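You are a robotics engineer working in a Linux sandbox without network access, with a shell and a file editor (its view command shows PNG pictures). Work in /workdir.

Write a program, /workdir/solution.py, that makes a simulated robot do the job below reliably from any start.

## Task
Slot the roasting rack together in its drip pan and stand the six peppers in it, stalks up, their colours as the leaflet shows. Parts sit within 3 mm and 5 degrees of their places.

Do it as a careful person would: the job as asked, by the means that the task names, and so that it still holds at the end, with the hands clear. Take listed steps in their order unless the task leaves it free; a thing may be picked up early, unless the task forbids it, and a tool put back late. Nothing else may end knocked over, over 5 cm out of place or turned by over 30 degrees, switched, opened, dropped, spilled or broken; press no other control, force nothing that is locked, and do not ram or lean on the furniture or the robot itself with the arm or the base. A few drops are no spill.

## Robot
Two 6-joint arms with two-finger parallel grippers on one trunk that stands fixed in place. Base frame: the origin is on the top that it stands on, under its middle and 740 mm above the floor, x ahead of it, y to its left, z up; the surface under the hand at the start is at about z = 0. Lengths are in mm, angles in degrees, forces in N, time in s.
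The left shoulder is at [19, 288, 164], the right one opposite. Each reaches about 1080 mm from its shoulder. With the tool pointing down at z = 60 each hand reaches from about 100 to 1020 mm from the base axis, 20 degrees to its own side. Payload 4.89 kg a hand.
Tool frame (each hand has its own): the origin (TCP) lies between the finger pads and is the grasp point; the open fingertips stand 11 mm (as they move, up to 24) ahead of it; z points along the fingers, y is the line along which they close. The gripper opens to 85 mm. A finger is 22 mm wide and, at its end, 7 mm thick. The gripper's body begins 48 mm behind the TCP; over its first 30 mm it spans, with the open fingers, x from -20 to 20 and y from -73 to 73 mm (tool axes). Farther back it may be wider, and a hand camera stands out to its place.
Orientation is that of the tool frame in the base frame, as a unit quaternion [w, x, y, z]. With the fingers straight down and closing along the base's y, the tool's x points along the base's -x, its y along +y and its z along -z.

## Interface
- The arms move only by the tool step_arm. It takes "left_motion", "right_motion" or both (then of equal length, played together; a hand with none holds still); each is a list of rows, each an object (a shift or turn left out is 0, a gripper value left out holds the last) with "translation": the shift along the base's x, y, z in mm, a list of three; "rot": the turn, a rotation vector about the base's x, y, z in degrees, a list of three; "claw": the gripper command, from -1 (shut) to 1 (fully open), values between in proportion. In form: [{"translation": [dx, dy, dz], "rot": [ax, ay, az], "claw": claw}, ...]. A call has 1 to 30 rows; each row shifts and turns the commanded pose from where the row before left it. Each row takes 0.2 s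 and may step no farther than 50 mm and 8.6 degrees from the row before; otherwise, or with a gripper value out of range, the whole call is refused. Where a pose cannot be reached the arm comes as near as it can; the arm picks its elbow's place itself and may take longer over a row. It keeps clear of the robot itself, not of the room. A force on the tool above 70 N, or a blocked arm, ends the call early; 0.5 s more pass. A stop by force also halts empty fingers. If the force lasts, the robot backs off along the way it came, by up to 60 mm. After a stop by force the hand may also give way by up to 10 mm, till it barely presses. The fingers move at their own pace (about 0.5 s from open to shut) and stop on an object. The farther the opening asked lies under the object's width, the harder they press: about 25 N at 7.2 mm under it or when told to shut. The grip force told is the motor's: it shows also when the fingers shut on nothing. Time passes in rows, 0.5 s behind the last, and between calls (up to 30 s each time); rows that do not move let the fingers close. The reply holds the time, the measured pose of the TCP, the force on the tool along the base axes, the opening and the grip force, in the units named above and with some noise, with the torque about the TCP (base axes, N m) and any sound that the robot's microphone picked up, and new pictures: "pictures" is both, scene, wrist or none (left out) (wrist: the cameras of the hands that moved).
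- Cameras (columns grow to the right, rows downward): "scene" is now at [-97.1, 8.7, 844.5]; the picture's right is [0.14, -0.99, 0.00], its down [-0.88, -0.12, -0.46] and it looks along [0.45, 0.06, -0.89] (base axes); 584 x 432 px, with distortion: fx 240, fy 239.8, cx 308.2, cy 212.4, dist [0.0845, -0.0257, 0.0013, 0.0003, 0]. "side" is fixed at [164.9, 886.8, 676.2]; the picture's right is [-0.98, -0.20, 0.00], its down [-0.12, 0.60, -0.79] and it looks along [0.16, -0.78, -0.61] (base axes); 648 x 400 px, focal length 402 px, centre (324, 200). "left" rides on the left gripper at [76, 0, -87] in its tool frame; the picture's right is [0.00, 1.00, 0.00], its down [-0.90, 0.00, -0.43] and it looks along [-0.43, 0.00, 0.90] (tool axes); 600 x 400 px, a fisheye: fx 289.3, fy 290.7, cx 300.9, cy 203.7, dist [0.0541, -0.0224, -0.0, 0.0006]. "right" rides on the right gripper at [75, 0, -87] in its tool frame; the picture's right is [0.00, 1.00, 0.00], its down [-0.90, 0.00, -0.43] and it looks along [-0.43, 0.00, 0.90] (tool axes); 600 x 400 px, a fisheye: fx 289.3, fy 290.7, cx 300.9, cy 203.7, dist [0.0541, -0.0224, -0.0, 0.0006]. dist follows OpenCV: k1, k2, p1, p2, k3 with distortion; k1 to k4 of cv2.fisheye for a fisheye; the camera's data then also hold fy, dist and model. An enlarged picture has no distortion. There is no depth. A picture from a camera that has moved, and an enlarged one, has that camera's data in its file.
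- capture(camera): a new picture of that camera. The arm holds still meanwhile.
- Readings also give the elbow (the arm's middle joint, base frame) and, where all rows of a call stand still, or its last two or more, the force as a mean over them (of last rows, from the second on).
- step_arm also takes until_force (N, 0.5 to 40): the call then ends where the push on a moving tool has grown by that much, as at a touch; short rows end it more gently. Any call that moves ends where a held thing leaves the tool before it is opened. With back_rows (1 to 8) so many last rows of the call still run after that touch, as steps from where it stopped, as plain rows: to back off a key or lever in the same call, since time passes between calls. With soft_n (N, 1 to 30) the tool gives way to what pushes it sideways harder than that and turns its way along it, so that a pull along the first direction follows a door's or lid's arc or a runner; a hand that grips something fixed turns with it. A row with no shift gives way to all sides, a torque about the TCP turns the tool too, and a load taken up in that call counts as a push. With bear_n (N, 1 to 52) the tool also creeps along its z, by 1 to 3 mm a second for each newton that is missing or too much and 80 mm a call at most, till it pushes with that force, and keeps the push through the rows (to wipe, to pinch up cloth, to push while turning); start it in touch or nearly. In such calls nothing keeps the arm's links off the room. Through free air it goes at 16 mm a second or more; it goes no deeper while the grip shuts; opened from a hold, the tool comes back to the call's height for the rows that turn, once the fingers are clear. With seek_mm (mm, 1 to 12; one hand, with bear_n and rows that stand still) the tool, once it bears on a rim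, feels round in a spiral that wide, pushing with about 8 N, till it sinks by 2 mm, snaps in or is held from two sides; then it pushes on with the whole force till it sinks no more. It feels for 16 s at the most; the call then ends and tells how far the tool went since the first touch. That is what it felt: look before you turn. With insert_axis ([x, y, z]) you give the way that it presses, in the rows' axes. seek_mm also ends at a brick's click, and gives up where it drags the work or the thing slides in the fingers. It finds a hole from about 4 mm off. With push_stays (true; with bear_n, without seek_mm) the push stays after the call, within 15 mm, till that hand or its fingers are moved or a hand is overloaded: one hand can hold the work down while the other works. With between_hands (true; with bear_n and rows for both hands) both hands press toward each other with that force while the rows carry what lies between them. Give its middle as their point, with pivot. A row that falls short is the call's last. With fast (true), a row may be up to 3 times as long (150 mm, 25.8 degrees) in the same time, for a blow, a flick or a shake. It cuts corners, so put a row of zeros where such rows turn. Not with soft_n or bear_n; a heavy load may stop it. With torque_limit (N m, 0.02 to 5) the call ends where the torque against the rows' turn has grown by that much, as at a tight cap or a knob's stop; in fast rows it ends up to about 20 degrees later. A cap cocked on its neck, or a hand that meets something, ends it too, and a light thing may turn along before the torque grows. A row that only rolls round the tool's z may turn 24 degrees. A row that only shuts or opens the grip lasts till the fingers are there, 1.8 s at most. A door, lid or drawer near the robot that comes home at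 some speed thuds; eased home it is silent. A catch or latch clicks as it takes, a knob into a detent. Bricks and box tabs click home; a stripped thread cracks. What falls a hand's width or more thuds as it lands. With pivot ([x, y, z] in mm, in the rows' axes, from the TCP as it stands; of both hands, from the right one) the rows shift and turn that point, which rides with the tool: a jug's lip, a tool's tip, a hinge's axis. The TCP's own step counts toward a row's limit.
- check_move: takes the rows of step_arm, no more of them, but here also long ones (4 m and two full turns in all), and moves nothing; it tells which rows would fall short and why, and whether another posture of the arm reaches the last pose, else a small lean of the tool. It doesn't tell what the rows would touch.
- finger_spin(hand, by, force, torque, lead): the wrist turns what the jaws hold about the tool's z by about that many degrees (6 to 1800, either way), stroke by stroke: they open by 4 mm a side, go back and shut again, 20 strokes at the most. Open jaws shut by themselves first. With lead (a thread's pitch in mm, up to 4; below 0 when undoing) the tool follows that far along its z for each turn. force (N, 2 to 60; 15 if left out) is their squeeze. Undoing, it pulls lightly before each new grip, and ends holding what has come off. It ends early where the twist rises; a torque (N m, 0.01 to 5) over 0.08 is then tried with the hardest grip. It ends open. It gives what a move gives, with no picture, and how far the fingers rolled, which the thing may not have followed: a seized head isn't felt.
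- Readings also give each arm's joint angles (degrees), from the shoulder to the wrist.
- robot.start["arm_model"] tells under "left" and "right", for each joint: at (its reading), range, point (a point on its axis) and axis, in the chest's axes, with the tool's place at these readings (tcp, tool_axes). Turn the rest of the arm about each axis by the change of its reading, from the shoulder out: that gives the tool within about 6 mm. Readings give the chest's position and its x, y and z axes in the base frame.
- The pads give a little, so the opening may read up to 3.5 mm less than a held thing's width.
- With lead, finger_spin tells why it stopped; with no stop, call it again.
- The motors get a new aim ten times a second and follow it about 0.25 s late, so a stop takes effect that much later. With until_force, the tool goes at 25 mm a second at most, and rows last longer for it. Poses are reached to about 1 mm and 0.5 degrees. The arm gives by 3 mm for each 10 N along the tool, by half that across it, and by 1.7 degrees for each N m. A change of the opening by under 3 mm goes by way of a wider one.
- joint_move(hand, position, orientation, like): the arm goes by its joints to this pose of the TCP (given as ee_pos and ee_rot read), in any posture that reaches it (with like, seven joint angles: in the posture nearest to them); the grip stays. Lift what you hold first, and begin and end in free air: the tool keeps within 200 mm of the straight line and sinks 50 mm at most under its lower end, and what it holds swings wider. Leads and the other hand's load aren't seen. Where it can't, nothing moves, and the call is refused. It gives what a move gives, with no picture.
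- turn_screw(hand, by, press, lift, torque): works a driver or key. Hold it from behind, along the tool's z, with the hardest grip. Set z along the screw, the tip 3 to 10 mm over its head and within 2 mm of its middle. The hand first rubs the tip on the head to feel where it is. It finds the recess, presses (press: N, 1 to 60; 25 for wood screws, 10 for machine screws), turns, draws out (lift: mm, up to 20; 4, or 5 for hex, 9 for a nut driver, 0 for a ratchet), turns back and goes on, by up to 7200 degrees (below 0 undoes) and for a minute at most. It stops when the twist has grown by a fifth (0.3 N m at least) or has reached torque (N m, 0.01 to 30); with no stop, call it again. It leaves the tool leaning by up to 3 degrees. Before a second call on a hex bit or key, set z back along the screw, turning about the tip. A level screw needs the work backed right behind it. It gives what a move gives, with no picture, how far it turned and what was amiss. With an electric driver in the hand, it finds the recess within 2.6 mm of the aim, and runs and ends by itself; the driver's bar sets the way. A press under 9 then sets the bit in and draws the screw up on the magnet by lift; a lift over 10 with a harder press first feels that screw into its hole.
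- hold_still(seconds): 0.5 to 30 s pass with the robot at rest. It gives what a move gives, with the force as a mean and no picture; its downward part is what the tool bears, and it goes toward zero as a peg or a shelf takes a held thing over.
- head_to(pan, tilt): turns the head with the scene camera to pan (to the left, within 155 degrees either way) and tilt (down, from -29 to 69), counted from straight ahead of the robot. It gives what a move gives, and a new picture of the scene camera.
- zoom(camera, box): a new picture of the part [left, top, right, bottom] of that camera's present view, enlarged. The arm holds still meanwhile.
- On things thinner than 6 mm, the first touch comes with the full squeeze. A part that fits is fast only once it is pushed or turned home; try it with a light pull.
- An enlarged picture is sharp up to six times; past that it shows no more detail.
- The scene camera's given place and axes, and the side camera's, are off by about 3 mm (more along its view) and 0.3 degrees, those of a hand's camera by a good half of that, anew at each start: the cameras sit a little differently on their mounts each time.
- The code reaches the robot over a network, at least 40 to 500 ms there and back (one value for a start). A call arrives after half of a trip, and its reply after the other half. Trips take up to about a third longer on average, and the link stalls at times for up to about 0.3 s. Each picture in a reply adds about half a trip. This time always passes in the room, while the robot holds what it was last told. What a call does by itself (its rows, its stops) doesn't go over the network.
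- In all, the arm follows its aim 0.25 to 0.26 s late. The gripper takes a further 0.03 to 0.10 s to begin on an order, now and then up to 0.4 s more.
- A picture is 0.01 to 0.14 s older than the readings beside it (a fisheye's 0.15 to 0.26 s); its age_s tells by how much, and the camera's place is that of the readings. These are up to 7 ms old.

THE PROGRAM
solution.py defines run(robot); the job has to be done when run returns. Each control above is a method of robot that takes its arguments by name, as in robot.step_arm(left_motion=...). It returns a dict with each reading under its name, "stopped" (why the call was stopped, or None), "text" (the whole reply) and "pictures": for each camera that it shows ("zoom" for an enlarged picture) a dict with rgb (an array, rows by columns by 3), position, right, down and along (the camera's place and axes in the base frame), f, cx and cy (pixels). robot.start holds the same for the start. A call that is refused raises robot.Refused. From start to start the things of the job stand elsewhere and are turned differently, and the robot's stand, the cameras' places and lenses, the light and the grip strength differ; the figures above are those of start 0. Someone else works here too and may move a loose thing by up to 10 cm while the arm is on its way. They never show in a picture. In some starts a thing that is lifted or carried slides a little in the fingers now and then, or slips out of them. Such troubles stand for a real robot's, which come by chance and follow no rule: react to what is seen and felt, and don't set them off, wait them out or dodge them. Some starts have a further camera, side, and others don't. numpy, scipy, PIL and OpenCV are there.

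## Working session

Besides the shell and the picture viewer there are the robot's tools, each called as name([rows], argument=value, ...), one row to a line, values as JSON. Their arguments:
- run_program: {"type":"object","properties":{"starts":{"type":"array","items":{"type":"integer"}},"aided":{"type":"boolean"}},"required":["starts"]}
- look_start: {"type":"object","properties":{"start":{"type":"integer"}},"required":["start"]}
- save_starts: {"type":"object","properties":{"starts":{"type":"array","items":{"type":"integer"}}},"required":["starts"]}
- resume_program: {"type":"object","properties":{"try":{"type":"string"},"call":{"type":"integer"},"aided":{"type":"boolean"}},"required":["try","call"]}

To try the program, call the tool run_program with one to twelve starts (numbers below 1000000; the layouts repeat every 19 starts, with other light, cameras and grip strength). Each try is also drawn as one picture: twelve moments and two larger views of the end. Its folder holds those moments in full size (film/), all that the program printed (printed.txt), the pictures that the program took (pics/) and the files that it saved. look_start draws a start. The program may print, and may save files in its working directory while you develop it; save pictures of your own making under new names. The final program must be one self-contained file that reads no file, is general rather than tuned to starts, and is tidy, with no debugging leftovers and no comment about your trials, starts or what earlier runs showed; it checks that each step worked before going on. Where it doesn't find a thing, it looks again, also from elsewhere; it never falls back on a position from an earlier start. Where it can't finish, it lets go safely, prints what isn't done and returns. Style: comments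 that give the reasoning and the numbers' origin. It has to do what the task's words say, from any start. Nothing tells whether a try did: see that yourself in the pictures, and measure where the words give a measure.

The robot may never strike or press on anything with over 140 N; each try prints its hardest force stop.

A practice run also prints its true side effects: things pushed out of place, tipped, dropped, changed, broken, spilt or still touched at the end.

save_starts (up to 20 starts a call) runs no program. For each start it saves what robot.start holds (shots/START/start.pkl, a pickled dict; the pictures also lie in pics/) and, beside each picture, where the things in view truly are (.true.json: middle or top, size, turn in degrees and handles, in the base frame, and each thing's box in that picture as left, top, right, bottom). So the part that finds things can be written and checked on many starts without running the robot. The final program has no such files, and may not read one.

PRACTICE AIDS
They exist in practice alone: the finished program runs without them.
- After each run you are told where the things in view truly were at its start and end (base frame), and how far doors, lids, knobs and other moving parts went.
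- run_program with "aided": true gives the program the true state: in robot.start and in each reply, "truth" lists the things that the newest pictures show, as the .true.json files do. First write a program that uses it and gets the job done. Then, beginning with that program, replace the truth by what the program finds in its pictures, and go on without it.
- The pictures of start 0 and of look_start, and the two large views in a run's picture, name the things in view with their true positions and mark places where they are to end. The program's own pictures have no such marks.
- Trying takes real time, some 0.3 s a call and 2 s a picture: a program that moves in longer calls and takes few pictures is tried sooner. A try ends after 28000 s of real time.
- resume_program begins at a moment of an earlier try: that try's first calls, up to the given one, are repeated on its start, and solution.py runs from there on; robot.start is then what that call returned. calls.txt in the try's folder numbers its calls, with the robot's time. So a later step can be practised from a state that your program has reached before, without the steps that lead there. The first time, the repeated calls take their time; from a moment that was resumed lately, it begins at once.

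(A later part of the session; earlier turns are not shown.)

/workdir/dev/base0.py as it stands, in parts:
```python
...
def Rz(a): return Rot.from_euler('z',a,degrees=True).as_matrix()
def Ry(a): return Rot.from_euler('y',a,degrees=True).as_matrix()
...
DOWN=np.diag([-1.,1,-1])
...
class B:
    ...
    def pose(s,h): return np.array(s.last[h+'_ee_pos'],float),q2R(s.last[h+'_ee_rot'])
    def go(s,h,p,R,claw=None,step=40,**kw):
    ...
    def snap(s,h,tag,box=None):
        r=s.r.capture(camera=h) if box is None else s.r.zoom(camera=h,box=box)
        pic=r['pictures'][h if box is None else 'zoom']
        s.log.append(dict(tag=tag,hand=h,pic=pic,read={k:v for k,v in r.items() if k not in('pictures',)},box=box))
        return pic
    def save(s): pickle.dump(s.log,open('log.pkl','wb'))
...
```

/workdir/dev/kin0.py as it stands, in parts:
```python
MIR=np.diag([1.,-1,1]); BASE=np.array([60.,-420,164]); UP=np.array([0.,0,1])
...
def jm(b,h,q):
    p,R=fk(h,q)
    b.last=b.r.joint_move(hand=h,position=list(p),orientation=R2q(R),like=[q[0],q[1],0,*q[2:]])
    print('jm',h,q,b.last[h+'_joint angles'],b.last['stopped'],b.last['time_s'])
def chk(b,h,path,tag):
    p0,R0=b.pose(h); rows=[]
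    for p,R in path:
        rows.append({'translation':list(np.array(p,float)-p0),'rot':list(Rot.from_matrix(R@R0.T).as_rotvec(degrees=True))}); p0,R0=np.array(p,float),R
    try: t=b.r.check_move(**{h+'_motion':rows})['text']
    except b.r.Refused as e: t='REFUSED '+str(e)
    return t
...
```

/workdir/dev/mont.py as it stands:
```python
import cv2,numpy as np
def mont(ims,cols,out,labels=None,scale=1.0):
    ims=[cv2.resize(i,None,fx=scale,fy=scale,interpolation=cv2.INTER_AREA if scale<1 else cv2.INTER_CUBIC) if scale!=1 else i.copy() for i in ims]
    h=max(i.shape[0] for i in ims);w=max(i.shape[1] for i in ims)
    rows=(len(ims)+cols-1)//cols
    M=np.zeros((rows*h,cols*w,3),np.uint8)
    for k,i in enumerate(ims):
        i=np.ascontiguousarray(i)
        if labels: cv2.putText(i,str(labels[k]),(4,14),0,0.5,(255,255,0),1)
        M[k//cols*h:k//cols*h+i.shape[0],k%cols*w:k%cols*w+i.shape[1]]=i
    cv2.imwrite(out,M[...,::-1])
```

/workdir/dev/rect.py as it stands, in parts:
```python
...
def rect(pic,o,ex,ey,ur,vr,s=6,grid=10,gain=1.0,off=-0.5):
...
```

```bash
cd /workdir; cat $(ls -d runs/* | tail -1)/printed.txt
```

```text
[497.48095521 259.77256318 266.49490771] [497.5 259.3 266.3] 0.001745328365898316
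[ 577.41347923 -324.52625808  309.70503535] [ 577.6 -324.4  309.8] 1.1102230246251565e-16
left err [ 0.4 -0.2  0.2] [-0.34 -0.23  0.  ] [-28.3, -24.1, 0.0, 122.9, 98.8, 89.7, -28.3]
tilt (+: tool points to +y) (-80, -65, -50, -35, -20, 0, 20, 35, 50, 65, 80)
L 186 370 90 .. .. .. .. .. .. .. .. .. .. ..
L 186 415 90 .. .. .. .. .. .. .. .. .. .. ..
L 186 460 90 .. .. .. .. .. .. .. .. .. .. ..
L 186 505 90 OK OK OK .. .. .. .. .. .. .. ..
L 186 550 90 OK OK OK OK .. .. .. .. .. .. ..
L 186 370 -90 .. .. .. .. .. .. .. .. .. .. ..
L 186 415 -90 .. .. .. .. .. .. .. .. .. .. ..
L 186 460 -90 ?? ?? .. .. .. .. .. .. .. .. ..
L 186 505 -90 ?? ?? ap ap .. .. .. .. .. .. ..
L 186 550 -90 ?? ?? ap ap ap .. .. .. .. .. ..
L 235 370 90 .. .. .. .. .. .. .. .. OK OK ap
L 235 415 90 OK .. .. .. .. .. ap ap .. OK ap
L 235 460 90 OK OK .. .. .. .. .. .. .. .. ..
L 235 505 90 OK OK OK OK .. .. ap ap ap .. ..
L 235 550 90 OK OK OK OK OK .. ap ap .. ap ap
L 235 370 -90 .. .. .. .. .. .. .. .. OK OK OK
L 235 415 -90 ap OK .. .. .. .. ap ap .. OK OK
L 235 460 -90 ?? OK OK .. .. .. .. .. .. .. ..
L 235 505 -90 ?? ?? OK OK OK .. ap ap ap .. ..
L 235 550 -90 ?? ?? OK OK OK .. ap .. .. ap ap
right err [ 0.7 -0.1  0.6] [0. 0. 0.] [36.6, 5.8, 0.0, 98.0, 103.9, 90.0, 36.6]
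jm left [-30, -20, 60, 40, 90, 0] [-30.3, -20.3, 0.0, 60.3, 40.4, 89.8, -0.4] None 23.5
R pan -30 186 90 ?? ?? oa oa oa oa
R pan -30 186 -90 ?? ?? oa oa oa oa
R pan -30 235 90 ?? ?? oa oa oa oa
R pan -30 235 -90 ?? ?? oa oa oa oa
jm left [-90, -20, 60, 40, 90, 0] [-90.0, -19.9, 0.0, 59.9, 39.8, 90.0, 0.2] None 27.2
R pan -90 186 90 oa oa oa oa oa oa
R pan -90 186 -90 oa oa oa oa oa oa
R pan -90 235 90 oa oa oa oa oa oa
R pan -90 235 -90 oa oa oa oa oa oa
jm left [-135, -20, 60, 40, 90, 0] [-135.0, -19.9, 0.0, 60.0, 39.9, 90.0, 0.0] None 30.6
R pan -135 186 90 oa oa oa oa oa oa
R pan -135 186 -90 oa oa oa oa oa oa
R pan -135 235 90 oa oa oa oa oa oa
R pan -135 235 -90 oa oa oa oa oa oa
jm left [-165, -20, 60, 40, 90, 0] [-165.1, -20.0, 0.0, 60.0, 39.9, 89.9, -0.2] None 33.7
R pan -165 186 90 ?? ?? oa oa oa oa
R pan -165 186 -90 ?? ?? oa oa oa oa
R pan -165 235 90 ?? ap .. .. .. ..
R pan -165 235 -90 ?? ap .. .. .. ..
jm left [0, -20, 60, 40, 90, 0] [0.2, -19.9, 0.0, 59.9, 40.0, 90.1, 0.4] None 39.7
R pan 0 186 90 ?? ?? oa oa oa oa
R pan 0 186 -90 ?? ?? oa oa oa oa
R pan 0 235 90 ?? ap .. .. .. ..
R pan 0 235 -90 ?? ap .. .. .. ..
jm left [45, -20, 60, 40, 90, 0] [45.3, -19.8, 0.0, 59.9, 39.9, 90.1, 0.3] None 43.2
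R pan 45 186 90 ?? ?? oa oa oa oa
R pan 45 186 -90 ?? ?? oa oa oa oa
R pan 45 235 90 ?? ap .. .. .. ..
R pan 45 235 -90 ?? ap .. .. .. ..
jm left [90, -20, 60, 40, 90, 0] [90.3, -19.9, 0.0, 60.0, 40.1, 90.3, 0.3] None 46.6
R pan 90 186 90 ?? ?? oa oa oa oa
R pan 90 186 -90 ?? ?? oa oa oa oa
R pan 90 235 90 ?? ap .. .. .. ..
R pan 90 235 -90 ?? ap .. .. .. ..
jm left [135, -20, 60, 40, 90, 0] [135.3, -20.0, 0.0, 60.0, 40.1, 90.3, 0.2] None 50.0
R pan 135 186 90 ?? ?? oa oa oa oa
R pan 135 186 -90 ?? ?? oa oa oa oa
R pan 135 235 90 ?? ap .. .. .. ..
R pan 135 235 -90 ?? ap .. .. .. ..
```

```bash
cd /workdir; python3 -c "
import pickle,numpy as np
for s in range(0,19,2):
    d=pickle.load(open(f'shots/{s}/start.pkl','rb')); p=d['pictures']
    print(s,p['scene']['position'],p['scene']['f'],p['left']['f'],p['left']['cx'],p['side']['position'],d['arm_model']['left']['point'][0])
"
cat dev/base0.py dev/kin0.py > solution.py; cat >> solution.py <<'EOF'
def run(robot):
    b=B(robot); rng=np.random.default_rng(0); out=[]
    b.go('left',[380,300,250],Rz(0)@DOWN,claw=-0.5)
    robot.hold_still(seconds=0.5)
    from_side=robot.capture(camera='side')['pictures']['side']
    d=np.array([350,300,330])-from_side['position']; u=324+402*d@from_side['right']/(d@from_side['along']); v=200+402*d@from_side['down']/(d@from_side['along'])
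    print(u,v)
    b.snap('side','grip')
    b.go('right',[400,-150,200],Rz(0)@Ry(0)@DOWN,claw=-0.8); b.last=robot.hold_still(seconds=0.5)
    d=np.array([370,-150,290])-from_side['position']; u=324+402*d@from_side['right']/(d@from_side['along']); v=200+402*d@from_side['down']/(d@from_side['along'])
    b.go('left',[330,560,330],DOWN)
    b.snap('side','grip',[int(u-75),max(0,int(v-55)),int(u+75),int(v+55)])
    b.go('right',[450,-400,300],DOWN,claw=1)
    b.go('left',[380,100,200],Rz(-90)@Ry(-60)@DOWN,claw=1);  b.last=robot.hold_still(seconds=0.5)
    b.go('left',[380,100,230],Rz(180)@Ry(-50)@DOWN,claw=1);  b.last=robot.hold_still(seconds=0.5)
    b.snap('left','mast')
    b.go('left',[380,250,230],Rz(90)@DOWN,claw=1)
    b.go('left',[400,300,250],DOWN,claw=1);b.last=robot.hold_still(seconds=0.5)
    def probe(h,lo,hi,n,tilt):
        o='right' if h=='left' else 'left'
        for i in range(n):
            p=rng.uniform(lo,hi); ax=rng.uniform(0,360); R=Rz(ax)@Ry(rng.uniform(0,tilt))@Rz(rng.uniform(-130,130)-ax)@DOWN
            p0=b.pose(h)[0].copy(); p0[2]=max(p[2],60)
            t=chk(b,h,[(p0,R),(p,R)],'')
            out.append(dict(h=h,p0=p0,p=p,R=R,t=t,q0=b.last[h+'_joint angles'],qo=b.last[o+'_joint angles']))
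    probe('left',[60,330,30],[230,600,200],120,60)
    b.go('left',[380,120,250],DOWN,claw=1);b.last=robot.hold_still(seconds=0.5)
    probe('left',[-50,-100,30],[150,330,200],120,55)
    probe('left',[100,-400,30],[300,-100,200],80,55)
    jm(b,'left',[0,-20,60,40,90,0])
    b.go('right',[380,0,250],DOWN,claw=1);b.last=robot.hold_still(seconds=0.5)
    probe('right',[-50,0,30],[250,460,200],150,55)
    probe('right',[60,-450,30],[230,-200,200],60,55)
    pickle.dump(out,open('probe.pkl','wb')); b.save()
EOF
```

```text
0 [-97.1   8.7 844.5] 240.0 289.3 300.9 [164.9 886.8 676.2] [60.0, 420.0, 0.0]
2 [-96.5  17.5 846.8] 288.5 289.3 300.9 [-85.4 900.2 654.2] [60.0, 420.0, 0.0]
4 [-95.5  25.4 850.4] 301.4 289.3 300.9 [-12.3 915.1 636.8] [60.0, 420.0, 0.0]
6 [-102.5    7.1  839.7] 229.9 289.3 300.9 [ 500.7 -494.9 1009.3] [60.0, 420.0, 0.0]
8 [-88.8  17.3 855. ] 248.7 289.3 300.9 [ 82.2 901.4 722.5] [60.0, 420.0, 0.0]
10 [-106.9   27.9  841.4] 223.4 289.3 300.9 [369.1 944.8 713. ] [60.0, 420.0, 0.0]
12 [-104.2   11.5  839.1] 225.7 289.3 300.9 [219.  913.1 870.8] [60.0, 420.0, 0.0]
14 [-101.8   19.8  842.8] 299.0 289.3 300.9 [ 544.  -497.3  903.1] [60.0, 420.0, 0.0]
16 [-103.3   23.5  842.6] 283.2 289.3 300.9 [   7.1 1160.5 1002.2] [60.0, 420.0, 0.0]
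18 [-96.9  29.7 850.9] 274.1 289.3 300.9 [301.4 919.6 708.5] [60.0, 420.0, 0.0]
```

run_program(starts=[2])

```text
start 2: the program ran to its end; ended at 72 s after 552 calls; force stops 0; side effects: none; picture: runs/006_start2/film.png
truly, at the start (base frame, mm): drip pan middle [295.0, 162.0, 13.0], turned -96.0 degrees; rack end middle [290.0, -10.0, 51.0], turned 0.0 degrees; rack rail middle [188.0, 464.0, 26.0], turned -94.0 degrees; rack end middle [290.0, -57.0, 51.0], turned 0.0 degrees; rack rail middle [235.0, 461.0, 26.0], turned -94.0 degrees; holed plate middle [337.0, 455.0, 24.0], turned -94.0 degrees; red pepper middle [348.0, -173.0, 24.0], turned -4.0 degrees; yellow pepper middle [232.0, -120.0, 24.0], turned 4.0 degrees; green pepper middle [232.0, -226.0, 24.0], turned 3.0 degrees; green pepper middle [348.0, -120.0, 24.0], turned -175.0 degrees; yellow pepper middle [348.0, -226.0, 24.0], turned 178.0 degrees; red pepper middle [232.0, -173.0, 24.0], turned 174.0 degrees; roasting rack leaflet middle [548.0, 223.0, 133.0], turned -90.0 degrees; rack board middle [287.0, 458.0, 11.0], turned -94.0 degrees; blue dish cloth middle [281.0, -372.0, 19.0]
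truly, at the end (base frame, mm): drip pan middle [295.0, 162.0, 13.0], turned -96.0 degrees; rack end middle [290.0, -10.0, 51.0], turned 0.0 degrees; rack rail middle [188.0, 464.0, 26.0], turned -94.0 degrees; rack end middle [290.0, -57.0, 51.0], turned 0.0 degrees; rack rail middle [235.0, 461.0, 26.0], turned -94.0 degrees; holed plate middle [337.0, 455.0, 24.0], turned -94.0 degrees; red pepper middle [348.0, -173.0, 24.0], turned -4.0 degrees; yellow pepper middle [232.0, -120.0, 24.0], turned 4.0 degrees; green pepper middle [232.0, -226.0, 24.0], turned 3.0 degrees; green pepper middle [348.0, -120.0, 24.0], turned -175.0 degrees; yellow pepper middle [348.0, -226.0, 24.0], turned 178.0 degrees; red pepper middle [232.0, -173.0, 24.0], turned 174.0 degrees; pepper board middle [290.0, -125.0, 12.0], turned -90.0 degrees; roasting rack leaflet middle [548.0, 223.0, 133.0], turned -90.0 degrees; blue dish cloth middle [281.0, -372.0, 19.0]
left err [-0.2  0.5  0. ] [-0.23 -0.23  0.  ] [-2.8, -24.2, 0.0, 123.0, 98.9, 89.8, -2.7]
286.21284605273894 108.99523884103768
right err [-0.2 -0.8 -1.3] [-0.23  0.    0.  ] [20.5, -6.9, 0.0, 118.6, 111.6, 90.2, 20.5]
left err [1.  0.1 1.3] [-0.34 -0.11  0.  ] [-53.6, -30.4, 0.0, 114.1, 83.5, 89.8, -53.6]
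right err [0.4 1.9 1.7] [0.34 0.   0.11] [-17.0, -16.9, 0.0, 110.9, 93.8, 89.7, -17.1]
left err [-0.9 -0.2 -1.4] [ 0.13  0.14 -0.08] [-4.2, -12.9, 0.0, 141.6, 121.2, 30.4, -98.5]
left err [ 0.4 -0.5 -0.4] [ 0.01  0.05 -0.26] [19.5, 19.2, 0.0, 86.4, 57.2, 75.4, -167.4]
left err [   0.3 -133.4   -0.6] [34.52 33.81 74.16] [20.1, 16.4, 0.0, 88.5, 60.9, 80.3, -175.3]
left err [ -19.8 -183.6  -20.5] [ 64.67  -1.02 155.99] [20.3, 16.5, 0.0, 88.4, 60.8, 80.6, -175.5]
left err [ -0.4  -4.8 -20.6] [ 64.49  -1.18 155.56] [20.6, 16.6, 0.0, 88.2, 60.8, 80.7, -175.7]
jm left [0, -20, 60, 40, 90, 0] [-0.2, -20.0, 0.0, 60.0, 39.9, 89.9, 0.0] None 51.6
right err [-0.2 -0.4 -0.1] [0.11 0.   0.11] [38.0, 4.0, 0.0, 100.1, 104.2, 89.9, 37.9]
```

```bash
cd /workdir; D=$(ls -d runs/* | tail -1); python3 -c "
import pickle,sys,re,collections
sys.path.insert(0,'dev')
from mont import *
L=pickle.load(open('$D/log.pkl','rb'))
mont([l['pic']['rgb'] for l in L],3,'pics/m1.png')
P=pickle.load(open('$D/probe.pkl','rb'))
print(collections.Counter(re.sub(r'; short.*','',p['t']) for p in P))
"
```

```text
Counter({'left hand would fall short: row 1, 2 (row 1: joint 6 at its end (1 is at the shoulder)': 157, 'every row is in reach': 110, "left hand would fall short: row 2 (row 2: the arm would meet the robot's body": 79, 'right hand would fall short: row 2 (row 2: the arm would meet the other arm': 75, "right hand would fall short: row 2 (row 2: the arm would meet the robot's body": 64, 'left hand would fall short: row 2 (row 2: the arm would meet the other arm': 28, 'right hand would fall short: row 2 (row 2: joint 6 at its end (1 is at the shoulder)': 14, 'left hand would fall short: row 2 (row 2: joint 6 at its end (1 is at the shoulder)': 1, "left hand would fall short: row 1, 2 (row 1: the arm would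 meet the robot's body": 1, 'right hand would fall short: row 2 (row 2: joint 3 at its end (1 is at the shoulder)': 1})
```

View /workdir/pics/m1.png

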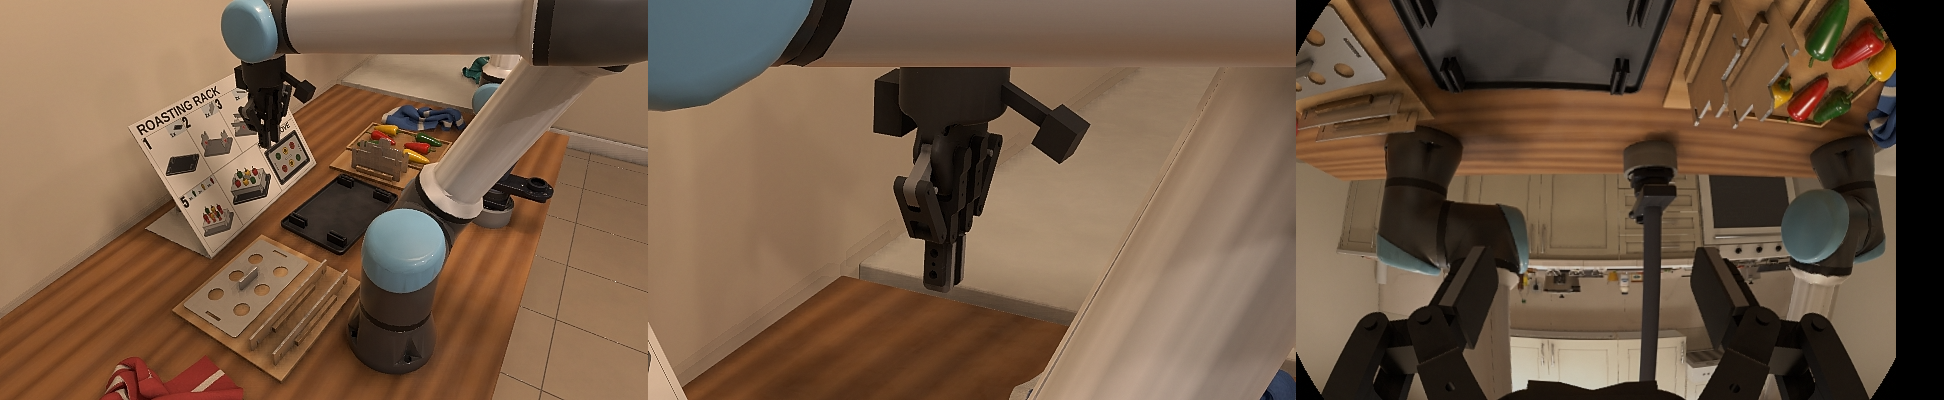

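```bash
cd /workdir; cat > dev/fitself.py <<'EOF'
import pickle,re,sys,collections
exec(open('dev/base0.py').read()); exec(open('dev/kin0.py').read())
def ik(h,p,R,flip=1):
    if h=='left': p,R=MIR@p,MIR@R@MIR
    z=R[:,2]; c=p-242*z-BASE; r=np.hypot(c[0],c[1])
    if r<135: return None
    a=np.arctan2(c[1],c[0])-np.arcsin(134/r); u=np.array([np.cos(a),np.sin(a),0]); n=np.array([-u[1],u[0],0])
    q5=flip*np.arccos(z@n); v=-(z-(z@n)*n)/np.sin(q5); w=np.cross(n,v); w1=c-100*w
    x,y=w1@u,w1[2]; k=(x*x+y*y-425**2-392**2)/(2*425*392)
    if abs(k)>1: return None
    q3=np.arccos(k); q2=np.arctan2(x,y)-np.arctan2(392*np.sin(q3),425+392*k); f=np.arctan2(v@u,v[2])
    q4=(np.degrees(q2+q3-f)+76)%360-76
    return np.array([np.degrees(a),np.degrees(q2),np.degrees(q3),q4,np.degrees(q5),np.degrees(np.arctan2(-R[:,0]@np.cross(z,w),-R[:,0]@w))])
def caps(h,q):
    a=np.radians(q); u=np.array([np.cos(a[0]),np.sin(a[0]),0]); n=np.array([-u[1],u[0],0])
    d2=u*np.sin(a[1])+UP*np.cos(a[1]); d3=u*np.sin(a[1]+a[2])+UP*np.cos(a[1]+a[2])
    el=BASE+7*n+425*d2; w1=el+392*d3
    f=a[1]+a[2]-a[3]; w=u*np.cos(f)-UP*np.sin(f); v=UP*np.cos(f)+u*np.sin(f)
    w2=w1+127*n;c=w2+100*w; z=-v*np.sin(a[4])+n*np.cos(a[4])
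    x=-w*np.cos(a[5])-np.cross(z,w)*np.sin(a[5]); y=np.cross(z,x); p=c+242*z
    sh=BASE+138*n
    C=dict(base=(BASE-164*UP,BASE+20*UP,60),sh=(sh-100*n,sh+20*n,60),ua=(sh,sh+400*d2,50),el=(el+20*n,el+140*n,55),fa=(el+10*d3,el+390*d3,38),
      w1=(w1-20*n,w1+120*n,40),w2=(w2-10*w,w2+110*w,40),w3=(c-20*z,c+100*z,40),gb=(c+100*z,p-95*z,40),gf=(p-65*z-50*y,p-65*z+50*y,22),tip=(p-42*y,p+42*y,12),cam=(p+82*x-98*z,p+30*x-130*z,20))
    if h=='left': C={k:(MIR@v[0],MIR@v[1],v[2]) for k,v in C.items()}
    return C
def sd(A,B):
    t=np.linspace(0,1,60)[:,None]; a=A[0]+t*(A[1]-A[0]); d=B[1]-B[0]; s=np.clip((a-B[0])@d/(d@d),0,1)
    return np.linalg.norm(a-B[0]-s[:,None]*d,axis=1).min()-A[2]-B[2]
MAST=dict(mb=(np.array([0,0,0.]),np.array([0,0,50.]),50),mc=(np.array([0,0,70.]),np.array([-100,0,70.]),30),mp=(np.array([-110,0,70.]),np.array([-110,0,850.]),20))
if __name__=='__main__':
  P=pickle.load(open(sys.argv[1],'rb')); res=collections.defaultdict(list)
  for p in P:
    m=re.search(r'row 2 \(row 2: the arm would meet (.*?); short by ([\d.]+) mm',p['t'])
    if m: d=p['p']-p['p0']; pb=p['p']-d/np.linalg.norm(d)*float(m[2]); kind=m[1]
    elif 'every' in p['t']: pb=p['p']; kind='ok'
    else: continue
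    q=ik(p['h'],pb,p['R'])
    if q is None: continue
    C=caps(p['h'],q); O=caps('left' if p['h']=='right' else 'right',np.delete(p['qo'],2)); D={}
    if 'other' not in kind:
        for a in ('base','sh','ua'):
            for b in ('w1','w2','w3','gb','gf','tip','cam'): D[a,b]=sd(C[a],C[b])
        for a in ('base','sh'): D[a,'fa']=sd(C[a],C['fa'])
        for b in ('gb','gf','tip','cam'): D['fa',b]=sd(C['fa'],C[b])
        for a in MAST:
            for b in C: D[a,b]=sd(MAST[a],C[b])
    if 'body' not in kind:
        for a in O:
            for b in C: D['o'+a,b]=sd(O[a],C[b])
    k=min(D,key=D.get); res[kind,k].append(int(round(D[k])))
  for k in sorted(res):
    v=sorted(res[k])
    if k[0]!='ok' or v[0]<45: print(k,v if k[0]!='ok' else v[:4])
EOF
python3 dev/fitself.py runs/006_start2/probe.pkl
```

```text
('ok', ('base', 'gf')) [34]
('ok', ('mb', 'cam')) [6]
('ok', ('mb', 'gf')) [9, 30, 51, 54]
('ok', ('mb', 'tip')) [-8, 8, 15, 17]
('ok', ('mp', 'el')) [29]
('ok', ('obase', 'cam')) [31, 78]
('ok', ('obase', 'tip')) [32]
('ok', ('osh', 'cam')) [33, 51, 56, 62]
('ok', ('osh', 'gf')) [23, 29, 31, 33]
('ok', ('osh', 'tip')) [15, 38, 42, 45]
('ok', ('osh', 'w3')) [35]
('ok', ('oua', 'cam')) [26, 52]
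('ok', ('oua', 'w3')) [23]
('ok', ('sh', 'cam')) [34, 86, 109]
('ok', ('sh', 'gf')) [33, 62, 70, 103]
('ok', ('sh', 'tip')) [30, 33, 33, 42]
('ok', ('ua', 'w2')) [44]
('the other arm', ('ocam', 'w3')) [20]
('the other arm', ('ogf', 'w2')) [-1]
('the other arm', ('osh', 'cam')) [2, 2, 11, 13, 13, 13, 14, 15, 15, 16, 17, 17, 17, 17, 17, 17, 18, 19, 20, 20, 24, 24, 28]
('the other arm', ('osh', 'gb')) [18, 19, 20, 23, 29]
('the other arm', ('osh', 'gf')) [6, 7, 8, 8, 9, 10, 13, 13, 13, 13, 14, 14, 14, 17, 17, 17, 19, 20, 20, 20, 22, 22, 23, 23, 24, 24, 24, 25, 27, 29, 29, 30, 31, 34]
('the other arm', ('osh', 'tip')) [5, 6, 9, 9, 12, 14, 15, 16, 16, 19, 19, 21, 22, 23, 23, 25, 27, 28, 32, 35]
('the other arm', ('osh', 'w3')) [6, 9, 16, 20, 21, 27]
('the other arm', ('otip', 'w3')) [7]
('the other arm', ('oua', 'cam')) [-6, 22, 25]
('the other arm', ('oua', 'w2')) [11, 13, 29]
('the other arm', ('oua', 'w3')) [2, 3, 4, 6, 13, 19]
("the robot's body", ('base', 'cam')) [28]
("the robot's body", ('base', 'tip')) [28, 40]
("the robot's body", ('base', 'w1')) [36, 37, 37, 38, 38, 38, 38, 38, 39, 39, 39, 39, 39, 39, 40, 40, 41]
("the robot's body", ('fa', 'cam')) [16, 22, 25, 27, 34, 37]
("the robot's body", ('fa', 'gb')) [59, 68]
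("the robot's body", ('mb', 'cam')) [25, 38]
("the robot's body", ('mb', 'gf')) [3, 4, 4, 6, 10, 27, 31]
("the robot's body", ('mb', 'tip')) [-9, 0, 1, 3, 5, 7, 8, 10, 23, 32, 39, 41, 57, 65, 76]
("the robot's body", ('mp', 'cam')) [65]
("the robot's body", ('mp', 'el')) [-17, 3, 16, 38, 119]
("the robot's body", ('mp', 'ua')) [137]
("the robot's body", ('mp', 'w2')) [49, 66]
("the robot's body", ('sh', 'cam')) [9, 14, 15, 18, 18, 19, 19, 19, 20, 21, 21, 22, 22, 22, 22, 23, 25, 29, 31, 35]
("the robot's body", ('sh', 'gf')) [9, 20, 20, 21, 21, 22, 23, 23, 24, 26, 27, 27, 29, 30, 32, 32, 33, 34, 34, 34, 34, 34, 35, 35, 37, 38, 38, 40, 40, 41, 43]
("the robot's body", ('sh', 'tip')) [4, 13, 14, 19, 19, 19, 24, 24, 25, 25, 25, 25, 26, 29, 30, 31, 34, 35, 35, 36, 38]
("the robot's body", ('sh', 'w2')) [38, 39, 41, 41, 41, 42]
("the robot's body", ('ua', 'w2')) [39, 40, 41, 41]
```

```bash
cd /workdir; python3 -c "
import pickle,sys
sys.path.insert(0,'dev')
from mont import *;from rect import *;from base0 import Rz,Ry
L=pickle.load(open('runs/003_start0/log.pkl','rb'))
P=[l['pic'] for l in L]
R=Rz(4)@Ry(-7)
a=rect(P[19],[282,-170,24],R[:,0],R[:,1],(-55,55),(-22,22),8,5)
R=Rz(-4)@Ry(-7)
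b=rect(P[15],[398,-223,24],R[:,0],R[:,1],(-55,55),(-22,22),8,5)
mont([a,b],2,'pics/m1.png')
"
```

```text
(no output)
```

View /workdir/pics/m1.png

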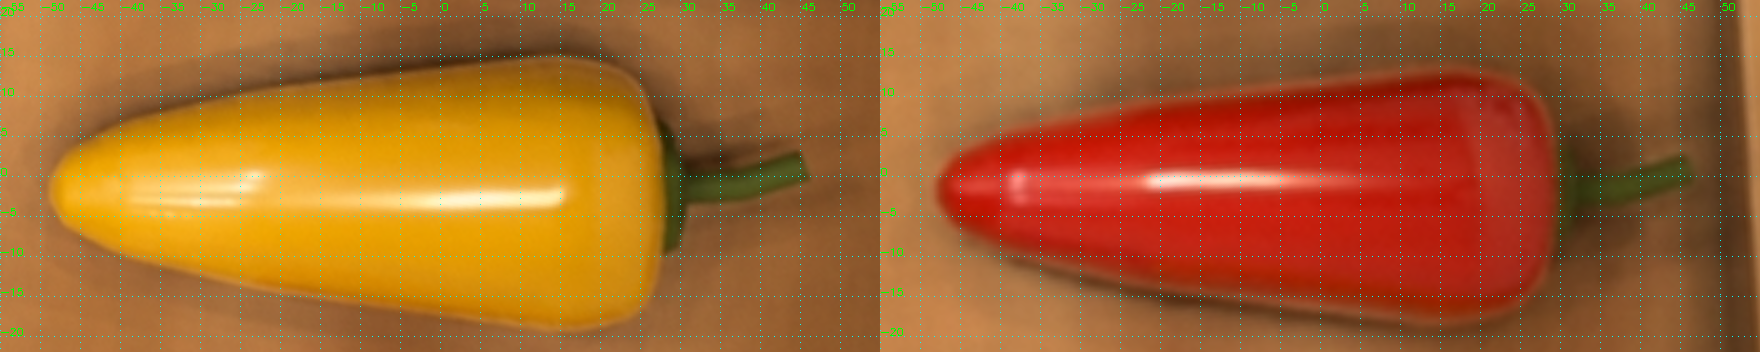

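```bash
mkdir -p /workdir/src && cd /workdir && cat > src/10_geom.py <<'EOF'
import itertools

import cv2
import numpy as np
from scipy import ndimage
from scipy.spatial.transform import Rotation

# --------------------------------------------------------------------------------------------
# Poses. Lengths are in mm and angles in degrees; a pose is a 4 x 4 matrix.
# --------------------------------------------------------------------------------------------

UP = np.array([0.0, 0.0, 1.0])
DOWN = np.diag([-1.0, 1.0, -1.0, 1.0])  # fingers straight down, closing along y


def shift(x=0.0, y=0.0, z=0.0):
    pose = np.eye(4)
    pose[:3, 3] = x, y, z
    return pose


def turn(x=0.0, y=0.0, z=0.0):
    pose = np.eye(4)
    pose[:3, :3] = cv2.Rodrigues(np.radians([x, y, z]))[0]
    return pose


def inverse(pose):
    back = np.eye(4)
    back[:3, :3] = pose[:3, :3].T
    back[:3, 3] = -pose[:3, :3].T @ pose[:3, 3]
    return back


def apply(pose, points):
    return np.asarray(points, float) @ pose[:3, :3].T + pose[:3, 3]


def unit(vector):
    vector = np.asarray(vector, float)
    return vector / np.maximum(np.linalg.norm(vector, axis=-1, keepdims=True), 1e-9)


def frame(origin, z_axis, x_hint):
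    """The pose with this z axis whose x axis comes nearest to the hint."""
    z_axis = unit(z_axis)
    y_axis = unit(np.cross(z_axis, x_hint))
    pose = shift(*origin)
    pose[:3, :3] = np.stack([np.cross(y_axis, z_axis), y_axis, z_axis], 1)
    return pose


def difference(start, end):
    """The shift and the rotation vector, along the base's axes, from one pose to another."""
    rotation = Rotation.from_matrix(end[:3, :3] @ start[:3, :3].T)
    return end[:3, 3] - start[:3, 3], rotation.as_rotvec(degrees=True)


def apart(start, end):
    """The distance and the angle between two poses."""
    step, spin = difference(start, end)
    return float(np.linalg.norm(step)), float(np.linalg.norm(spin))


def moved(pose, step, spin=(0.0, 0.0, 0.0)):
    """The pose shifted along the base's axes and turned about its own origin."""
    new = turn(*spin) @ pose
    new[:3, 3] = pose[:3, 3] + step
    return new


def raised(pose, height):
    return shift(z=height) @ pose


def line(start, end, step_mm, step_deg):
    """Evenly spaced poses after start, up to and including end."""
    step, spin = difference(start, end)
    count = int(np.ceil(max(np.linalg.norm(step) / step_mm, np.linalg.norm(spin) / step_deg, 1e-6)))
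    return [moved(start, step * k / count, spin * k / count) for k in range(1, count + 1)]


def heading(pose):
    return float(np.degrees(np.arctan2(pose[1, 0], pose[0, 0])))


def lean(pose):
    """How far the pose's z axis is from pointing straight up."""
    return float(np.degrees(np.arccos(np.clip(pose[2, 2], -1.0, 1.0))))


def box(pose, x, y, z):
    """A solid box, given by its spans in the frame of pose, as (centre pose, half sizes)."""
    spans = np.array([x, y, z], float)
    return pose @ shift(*spans.mean(1)), np.abs(spans[:, 1] - spans[:, 0]) / 2


def box_distance(points, boxes):
    """The signed distance from each point to the nearest of the boxes."""
    nearest = np.full(points.shape[:-1], 1e4)
    for pose, half in boxes:
        out = np.abs((points - pose[:3, 3]) @ pose[:3, :3]) - half
        inside = np.minimum(out.max(-1), 0.0)
        nearest = np.minimum(nearest, np.linalg.norm(np.maximum(out, 0.0), axis=-1) + inside)
    return nearest


def hidden(eye, points, boxes):
    """Which of the points one of the boxes hides from the eye."""
    blocked = np.zeros(len(points), bool)
    for pose, half in boxes:
        origin = (eye - pose[:3, 3]) @ pose[:3, :3]
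        ray = (points - eye) @ pose[:3, :3]
        ray[np.abs(ray) < 1e-9] = 1e-9
        low, high = (-half - origin) / ray, (half - origin) / ray
        enter, leave = np.minimum(low, high).max(1), np.maximum(low, high).min(1)
        blocked |= (enter < leave) & (enter < 1.0) & (leave > 0.0)
    return blocked
EOF
cat > src/20_kin.py <<'EOF'


# --------------------------------------------------------------------------------------------
# The arms: kinematics and clearance. The link lengths and joint ranges are those of
# robot.start["arm_model"]; the left arm is the right one mirrored in y.
# --------------------------------------------------------------------------------------------

SHOULDER = np.array([60.0, -420.0, 164.0])
UPPER_ARM, FOREARM, WRIST_OFFSET, WRIST_LINK, TOOL_LENGTH = 425.0, 392.0, 134.0, 100.0, 242.0
MIRROR = {"right": np.array([1.0, 1.0, 1.0]), "left": np.array([1.0, -1.0, 1.0])}
# Some degrees inside the real ranges; joint 5 also stays off 0, where the wrist is singular.
JOINT_LOW = np.array([-165.0, -90.0, 14.0, -60.0, 14.0, -170.0])
JOINT_HIGH = np.array([165.0, 105.0, 160.0, 267.0, 164.0, 170.0])
# Folded up over its own base, where an idle arm is out of the other's way and of the head's view.
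PARKED = np.array([-12.0, -22.0, 82.0, 60.0, 90.0, 0.0])

CAMERA_IN_TOOL = frame([76.0, 0.0, -87.0], [-0.43, 0.0, 0.903], [0.0, 1.0, 0.0])
FULL_OPENING = 85.0

LINKS = ("base", "shoulder", "upper", "elbow", "fore", "wrist1", "wrist2", "wrist3", "palm",
         "knuckles", "tips", "camera")
LINK_RADII = np.array([60.0, 60.0, 50.0, 55.0, 38.0, 40.0, 40.0, 40.0, 40.0, 22.0, 12.0, 20.0])
# The head's mast: its clamp at the origin, the bracket and the pole behind it.
MAST = np.array([[[0.0, 0.0, 0.0], [0.0, 0.0, 70.0]], [[20.0, 0.0, 80.0], [-100.0, 0.0, 80.0]],
                 [[-100.0, 0.0, 80.0], [-100.0, 0.0, 850.0]]])
MAST_RADII = np.array([55.0, 40.0, 40.0])
SELF_PAIRS = np.array([(a, b) for a in range(3) for b in range(5, 12)]
                      + [(0, 4), (1, 4), (4, 9), (4, 10), (4, 11)])
# check_move lets these capsules come to about 40 mm of each other, and the controller stops there.
SELF_MARGIN = 44.0


def skeleton(side, joints):
    """For rows of joint angles: the tool poses, and the ends of one capsule for each of LINKS."""
    q = np.radians(np.atleast_2d(joints)).T[:, :, None]
    out = np.concatenate([np.cos(q[0]), np.sin(q[0]), 0 * q[0]], 1)
    across = np.cross(UP, out)
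    upper = out * np.sin(q[1]) + UP * np.cos(q[1])
    fore = out * np.sin(q[1] + q[2]) + UP * np.cos(q[1] + q[2])
    pitch = q[1] + q[2] - q[3]
    link = out * np.cos(pitch) - UP * np.sin(pitch)
    z = across * np.cos(q[4]) - np.cross(link, across) * np.sin(q[4])
    x = -link * np.cos(q[5]) - np.cross(z, link) * np.sin(q[5])
    y = np.cross(z, x)
    base = SHOULDER + 0 * out
    shoulder = base + 138 * across
    elbow = base + 7 * across + UPPER_ARM * upper
    wrist1 = elbow + FOREARM * fore
    wrist2 = wrist1 + (WRIST_OFFSET - 7) * across
    wrist3 = wrist2 + WRIST_LINK * link
    tcp = wrist3 + TOOL_LENGTH * z
    capsules = np.array([
        (base - 164 * UP, base + 20 * UP), (shoulder - 100 * across, shoulder + 20 * across),
        (shoulder, shoulder + 400 * upper), (elbow + 20 * across, elbow + 140 * across),
        (elbow + 10 * fore, elbow + 390 * fore), (wrist1 - 20 * across, wrist1 + 120 * across),
        (wrist2 - 10 * link, wrist2 + 110 * link), (wrist3 - 20 * z, wrist3 + 100 * z),
        (wrist3 + 100 * z, tcp - 95 * z), (tcp - 65 * z - 50 * y, tcp - 65 * z + 50 * y),
        (tcp - 42 * y, tcp + 42 * y), (tcp + 82 * x - 98 * z, tcp + 30 * x - 130 * z)])
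    sign = MIRROR[side]
    poses = np.tile(np.eye(4), (len(tcp), 1, 1))
    poses[:, :3] = np.stack([x, y * sign[1], z, tcp], 2) * sign[:, None]
    return poses, capsules.transpose(2, 0, 1, 3) * sign


def solve_joints(side, pose):
    """The joint angles, elbow up and wrist unflipped, that give this tool pose, or None."""
    sign = MIRROR[side]
    x, z = pose[:3, 0] * sign, pose[:3, 2] * sign
    wrist = pose[:3, 3] * sign - TOOL_LENGTH * z - SHOULDER
    radius = np.hypot(wrist[0], wrist[1])
    if radius < WRIST_OFFSET + 15:
        return None
    pan = np.arctan2(wrist[1], wrist[0]) - np.arcsin(WRIST_OFFSET / radius)
    out = np.array([np.cos(pan), np.sin(pan), 0.0])
    across = np.array([-out[1], out[0], 0.0])
    pitch = np.arctan2(-z @ out, -z[2])
    link = out * np.cos(pitch) - UP * np.sin(pitch)
    reach, height = (wrist - WRIST_LINK * link) @ out, wrist[2] - WRIST_LINK * link[2]
    cosine = (reach ** 2 + height ** 2 - UPPER_ARM ** 2 - FOREARM ** 2) / (2 * UPPER_ARM * FOREARM)
    if abs(cosine) > 1:
        return None
    bend = np.arccos(cosine)
    lift = np.arctan2(reach, height) - np.arctan2(FOREARM * np.sin(bend), UPPER_ARM + FOREARM * cosine)
    side_axis = np.array([z[1] * link[2] - z[2] * link[1], z[2] * link[0] - z[0] * link[2],
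                          z[0] * link[1] - z[1] * link[0]])
    joints = np.degrees([pan, lift, bend, lift + bend - pitch, np.arccos(np.clip(z @ across, -1, 1)),
                         np.arctan2(-x @ side_axis, -x @ link)])
    joints[3] = (joints[3] + 76) % 360 - 76
    return joints if np.all(joints >= JOINT_LOW) and np.all(joints <= JOINT_HIGH) else None


def segment_distance(first, second):
    """The distances between segments, each given by its two ends in the second last axis."""
    u, v = first[..., 1, :] - first[..., 0, :], second[..., 1, :] - second[..., 0, :]
    w = first[..., 0, :] - second[..., 0, :]
    uu, vv, uv = (u * u).sum(-1) + 1e-9, (v * v).sum(-1) + 1e-9, (u * v).sum(-1)
    uw, vw = (u * w).sum(-1), (v * w).sum(-1)
    s = np.clip((uv * vw - vv * uw) / (uu * vv - uv * uv + 1e-6), 0, 1)
    t = np.clip((uv * s + vw) / vv, 0, 1)
    s = np.clip((uv * t - uw) / uu, 0, 1)
    return np.linalg.norm(w + s[..., None] * u - t[..., None] * v, axis=-1)


def finger_pivot(opening):
    """Where a finger hinges on its 57.5 mm link, along the tool's z; its tip is 44.5 mm farther.

    This gives the stated 11 mm ahead of the TCP when open and 24 mm when shut."""
    return -77.5 + np.sqrt(57.5 ** 2 - (opening / 2 - 5.7) ** 2)


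def fingertip(opening):
    return finger_pivot(opening) + 44.5


def gripper_balls(opening):
    """The gripper at this opening as balls (x, y, z, radius) in the tool frame."""
    gap, pivot = opening / 2, finger_pivot(opening)
    share = 1 - opening / FULL_OPENING
    balls = [(x, gap + 3.7, z, 3.7) for x in (-7.5, 0, 7.5)
             for z in np.linspace(pivot + 8, pivot + 41.5, 7)]
    # The outer linkage runs from the finger's heel over the knuckle to the palm.
    corners = np.array([[gap + 8, pivot + 4], [gap + 25, pivot - 6],
                        [63 - 8 * share, -87 + 23 * share], [31, -84]])
    for a, b in zip(corners, corners[1:]):
        balls += [(x, y, z, 8.0) for x in (-7, 7) for y, z in np.linspace(a, b, 4)]
    balls += [(x, y, z, 6.0) for x in (-14, 0, 14)
              for y, z in np.linspace([gap + 7.5, pivot], [13, -77], 6)]
    balls += [(x, -y, z, r) for x, y, z, r in balls]
    balls += [(x, y, -80, 17.0) for x in (-12, 12) for y in (-24, 0, 24)]
    balls += [(0, 0, -105, 42.0), (0, 0, -135, 40.0), (-42, 0, -113, 26.0), (83, 0, -100, 22.0),
              (55, 0, -120, 12.0)]
    return np.array(balls, float)


def body_clearance(side, capsules, other):
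    """How far an arm keeps from itself, the mast and the other arm's capsules, less the margin."""
    own = (segment_distance(capsules[:, SELF_PAIRS[:, 0]], capsules[:, SELF_PAIRS[:, 1]])
           - LINK_RADII[SELF_PAIRS].sum(1))
    own[:, -1] += 10  # the camera may come nearer to its own forearm
    fixed, radii = np.concatenate([MAST, other]), np.concatenate([MAST_RADII, LINK_RADII])
    rest = segment_distance(capsules[:, 1:, None], fixed) - radii - LINK_RADII[1:, None]
    return np.minimum(own.min(1), rest.min((1, 2)) + 8) - SELF_MARGIN


def room_clearance(poses, capsules, balls, boxes):
    """How far the hand's balls keep from the table and the boxes.

    The arm's links count as 20 mm thicker, and keep over the cloths that lie about (60 mm high)."""
    points = np.einsum("nij,mj->nmi", poses[:, :3, :3], balls[:, :3]) + poses[:, None, :3, 3]
    low, high = points.min((0, 1)) - 90, points.max((0, 1)) + 90
    near = [(pose, half) for pose, half in boxes
            if np.all(np.abs(pose[:3, 3] - (low + high) / 2)
                      < (high - low) / 2 + np.abs(pose[:3, :3]) @ half)]
    hand = np.minimum(box_distance(points, near), points[..., 2]) - balls[:, 3]
    along = np.linspace(0, 1, 6)[:, None]
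    links = capsules[:, 3:8, :1] * (1 - along) + capsules[:, 3:8, 1:] * along
    tall = [(pose, half) for pose, half in boxes if pose[2, 3] + np.abs(pose[2, :3]) @ half > 55]
    arm = np.minimum(box_distance(links, tall), links[..., 2] - 55) - LINK_RADII[3:8, None] - 20
    return np.minimum(hand.min(1), arm.min((1, 2)))


def joint_steps(start, end, step):
    """Evenly spaced joint angles after start; the big joints swing the hand most, so count more."""
    count = int(np.ceil(np.abs((end - start) * [2, 2, 1.6, 1, 1, 0.7]).max() / step + 1e-6))
    return np.linspace(start, end, count + 1)[1:]


def find_path(start, goal, clearance):
    """Corner points of a clear way through joint space (two random trees that meet), or None.

    Start and goal may be nearer to things than the way between them has to keep."""
    ends = np.array([start, goal])
    slack = np.minimum(clearance(ends) - 2.0, 0.0)

    def free(a, b):
        steps = joint_steps(a, b, 2.5)
        away = np.abs(steps[:, None] - ends).max(2)
        allowed = (slack * np.clip(1.5 - away / 12.0, 0, 1)).min(1)
        return all(np.all(clearance(steps[k::4]) >= allowed[k::4]) for k in range(min(4, len(steps))))

    if free(start, goal):
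        return [start, goal]
    random = np.random.default_rng(0)
    low = np.maximum(ends.min(0) - [30, 45, 55, 55, 40, 30], JOINT_LOW)
    high = np.minimum(ends.max(0) + [30, 15, 20, 40, 40, 30], JOINT_HIGH)
    trees = [[[start]], [[goal]]]
    for attempt in range(500):
        grown, other = trees[attempt % 2], trees[1 - attempt % 2]
        aim = random.uniform(low, high)
        branch = min(grown, key=lambda b: np.linalg.norm(b[-1] - aim))
        aim = branch[-1] + (aim - branch[-1]) * min(1.0, random.uniform(15, 70) / np.linalg.norm(aim - branch[-1]))
        if clearance(aim[None])[0] < 0 or not free(branch[-1], aim):
            continue
        grown.append(branch + [aim])
        meet = min(other, key=lambda b: np.linalg.norm(b[-1] - aim))
        if free(aim, meet[-1]):
            path = (grown[-1] + meet[::-1])[::1 - 2 * (attempt % 2)]
            return shorten(path, free, random)
    return None


def shorten(path, free, random):
    """Cuts the corners of a path wherever the straight way is clear."""
    for _ in range(25):
        if len(path) < 3:
            break
        i, j = sorted(random.choice(len(path) - 1, 2, replace=False))
        a, b = (path[k] + (path[k + 1] - path[k]) * random.uniform() for k in (i, j))
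        if free(a, b):
            path = path[:i + 1] + [a, b] + path[j + 1:]
    kept = [path[0]]
    for k in range(1, len(path) - 1):
        if not free(kept[-1], path[k + 1]):
            kept.append(path[k])
    return kept + [path[-1]]
EOF
cat > dev/t_kin.py <<'EOF'
import pickle,re,collections,time
exec(open('src/10_geom.py').read()+open('src/20_kin.py').read())
d=pickle.load(open('shots/0/start.pkl','rb'))
for h in('left','right'):
    q=np.delete(d[h+'_joint angles'],2); T=skeleton(h,q)[0][0]; print(T.round(2)[:3].tolist(),solve_joints(h,T)); 
    q=np.array([20,10,100,40,50,120.]); T=skeleton(h,q)[0][0]; print(solve_joints(h,T),np.linalg.det(T)); print(skeleton(h,PARKED)[0][0][:3,3])
P=pickle.load(open('runs/006_start2/probe.pkl','rb')); res=collections.defaultdict(list)
for p in P:
    m=re.search(r'row 2 \(row 2: the arm would meet (.*?); short by ([\d.]+) mm',p['t'])
    if m: dd=p['p']-p['p0']; pb=p['p']-dd/np.linalg.norm(dd)*float(m[2]); kind=m[1]
    elif 'every' in p['t']: pb=p['p']; kind='ok'
    else: continue
    T=shift(*pb);T[:3,:3]=p['R']; q=solve_joints(p['h'],T)
    if q is None: continue
    C=skeleton(p['h'],q)[1]; O=skeleton('left' if p['h']=='right' else 'right',np.delete(p['qo'],2))[1][0]
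    c=body_clearance(p['h'],C,O)[0]; res[kind].append(int(c))
    if kind!='ok' and c>2: print(p['h'],kind,int(c),pb.round(),T[:3,2].round(2),q.round(),'elbow',C[0,3].round().tolist())
for k in res: print(k,sorted(res[k])[:25] if k=='ok' else sorted(res[k])[-25:])
EOF
python3 dev/t_kin.py
```

```text
[[-1.0, 0.0, -0.0, 546.37], [-0.0, 1.0, 0.0, 127.15], [0.0, 0.0, -1.0, 330.45]] [17.4  8.1 83.7 91.8 90.  17.4]
[ 20.  10. 100.  40.  50. 120.] 0.9999999999999998
[362.00965989 347.20049519 512.05313819]
[[-1.0, -0.0, 0.0, 542.66], [0.0, 1.0, 0.0, -301.94], [-0.0, 0.0, -1.0, 320.15]] [-1.9 -1.7 95.6 93.9 90.  -1.9]
[ 20.  10. 100.  40.  50. 120.] 0.9999999999999998
[ 362.00965989 -347.20049519  512.05313819]
left the robot's body 11 [ 14.  60. 174.] [-0.75 -0.01 -0.66] [ 49.  -9. 128.  82.  55.  -6.] elbow [[-2.0, 450.0, 584.0], [-92.0, 371.0, 584.0]]
right the robot's body 4 [ 60.  20. 170.] [-0.12  0.02 -0.99] [ 68.  -5. 121. 115.  83. -25.] elbow [[22.0, -443.0, 588.0], [-90.0, -399.0, 588.0]]
right the robot's body 9 [171. 307.  69.] [-0.69 -0.39 -0.61] [62. 69. 24. 46. 64. 15.] elbow [[220.0, -55.0, 313.0], [114.0, 1.0, 313.0]]
right the robot's body 5 [206. 136. 130.] [ 0.67  0.22 -0.71] [ 76.  21. 121. 169. 127.  24.] elbow [[70.0, -266.0, 561.0], [-47.0, -238.0, 561.0]]
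ok [-57, -55, -49, -46, -45, -37, -28, -26, -26, -26, -25, -22, -20, -14, -13, -12, -12, -12, -11, -11, -10, -10, -10, -10, -9]
the robot's body [-4, -4, -4, -4, -4, -4, -4, -3, -3, -3, -3, -2, -2, -2, -2, -1, -1, -1, 0, 0, 0, 4, 5, 9, 11]
the other arm [-12, -12, -12, -12, -12, -12, -12, -11, -11, -11, -10, -9, -8, -8, -7, -7, -7, -6, -6, -6, -6, -4, -4, -1, 0]
```

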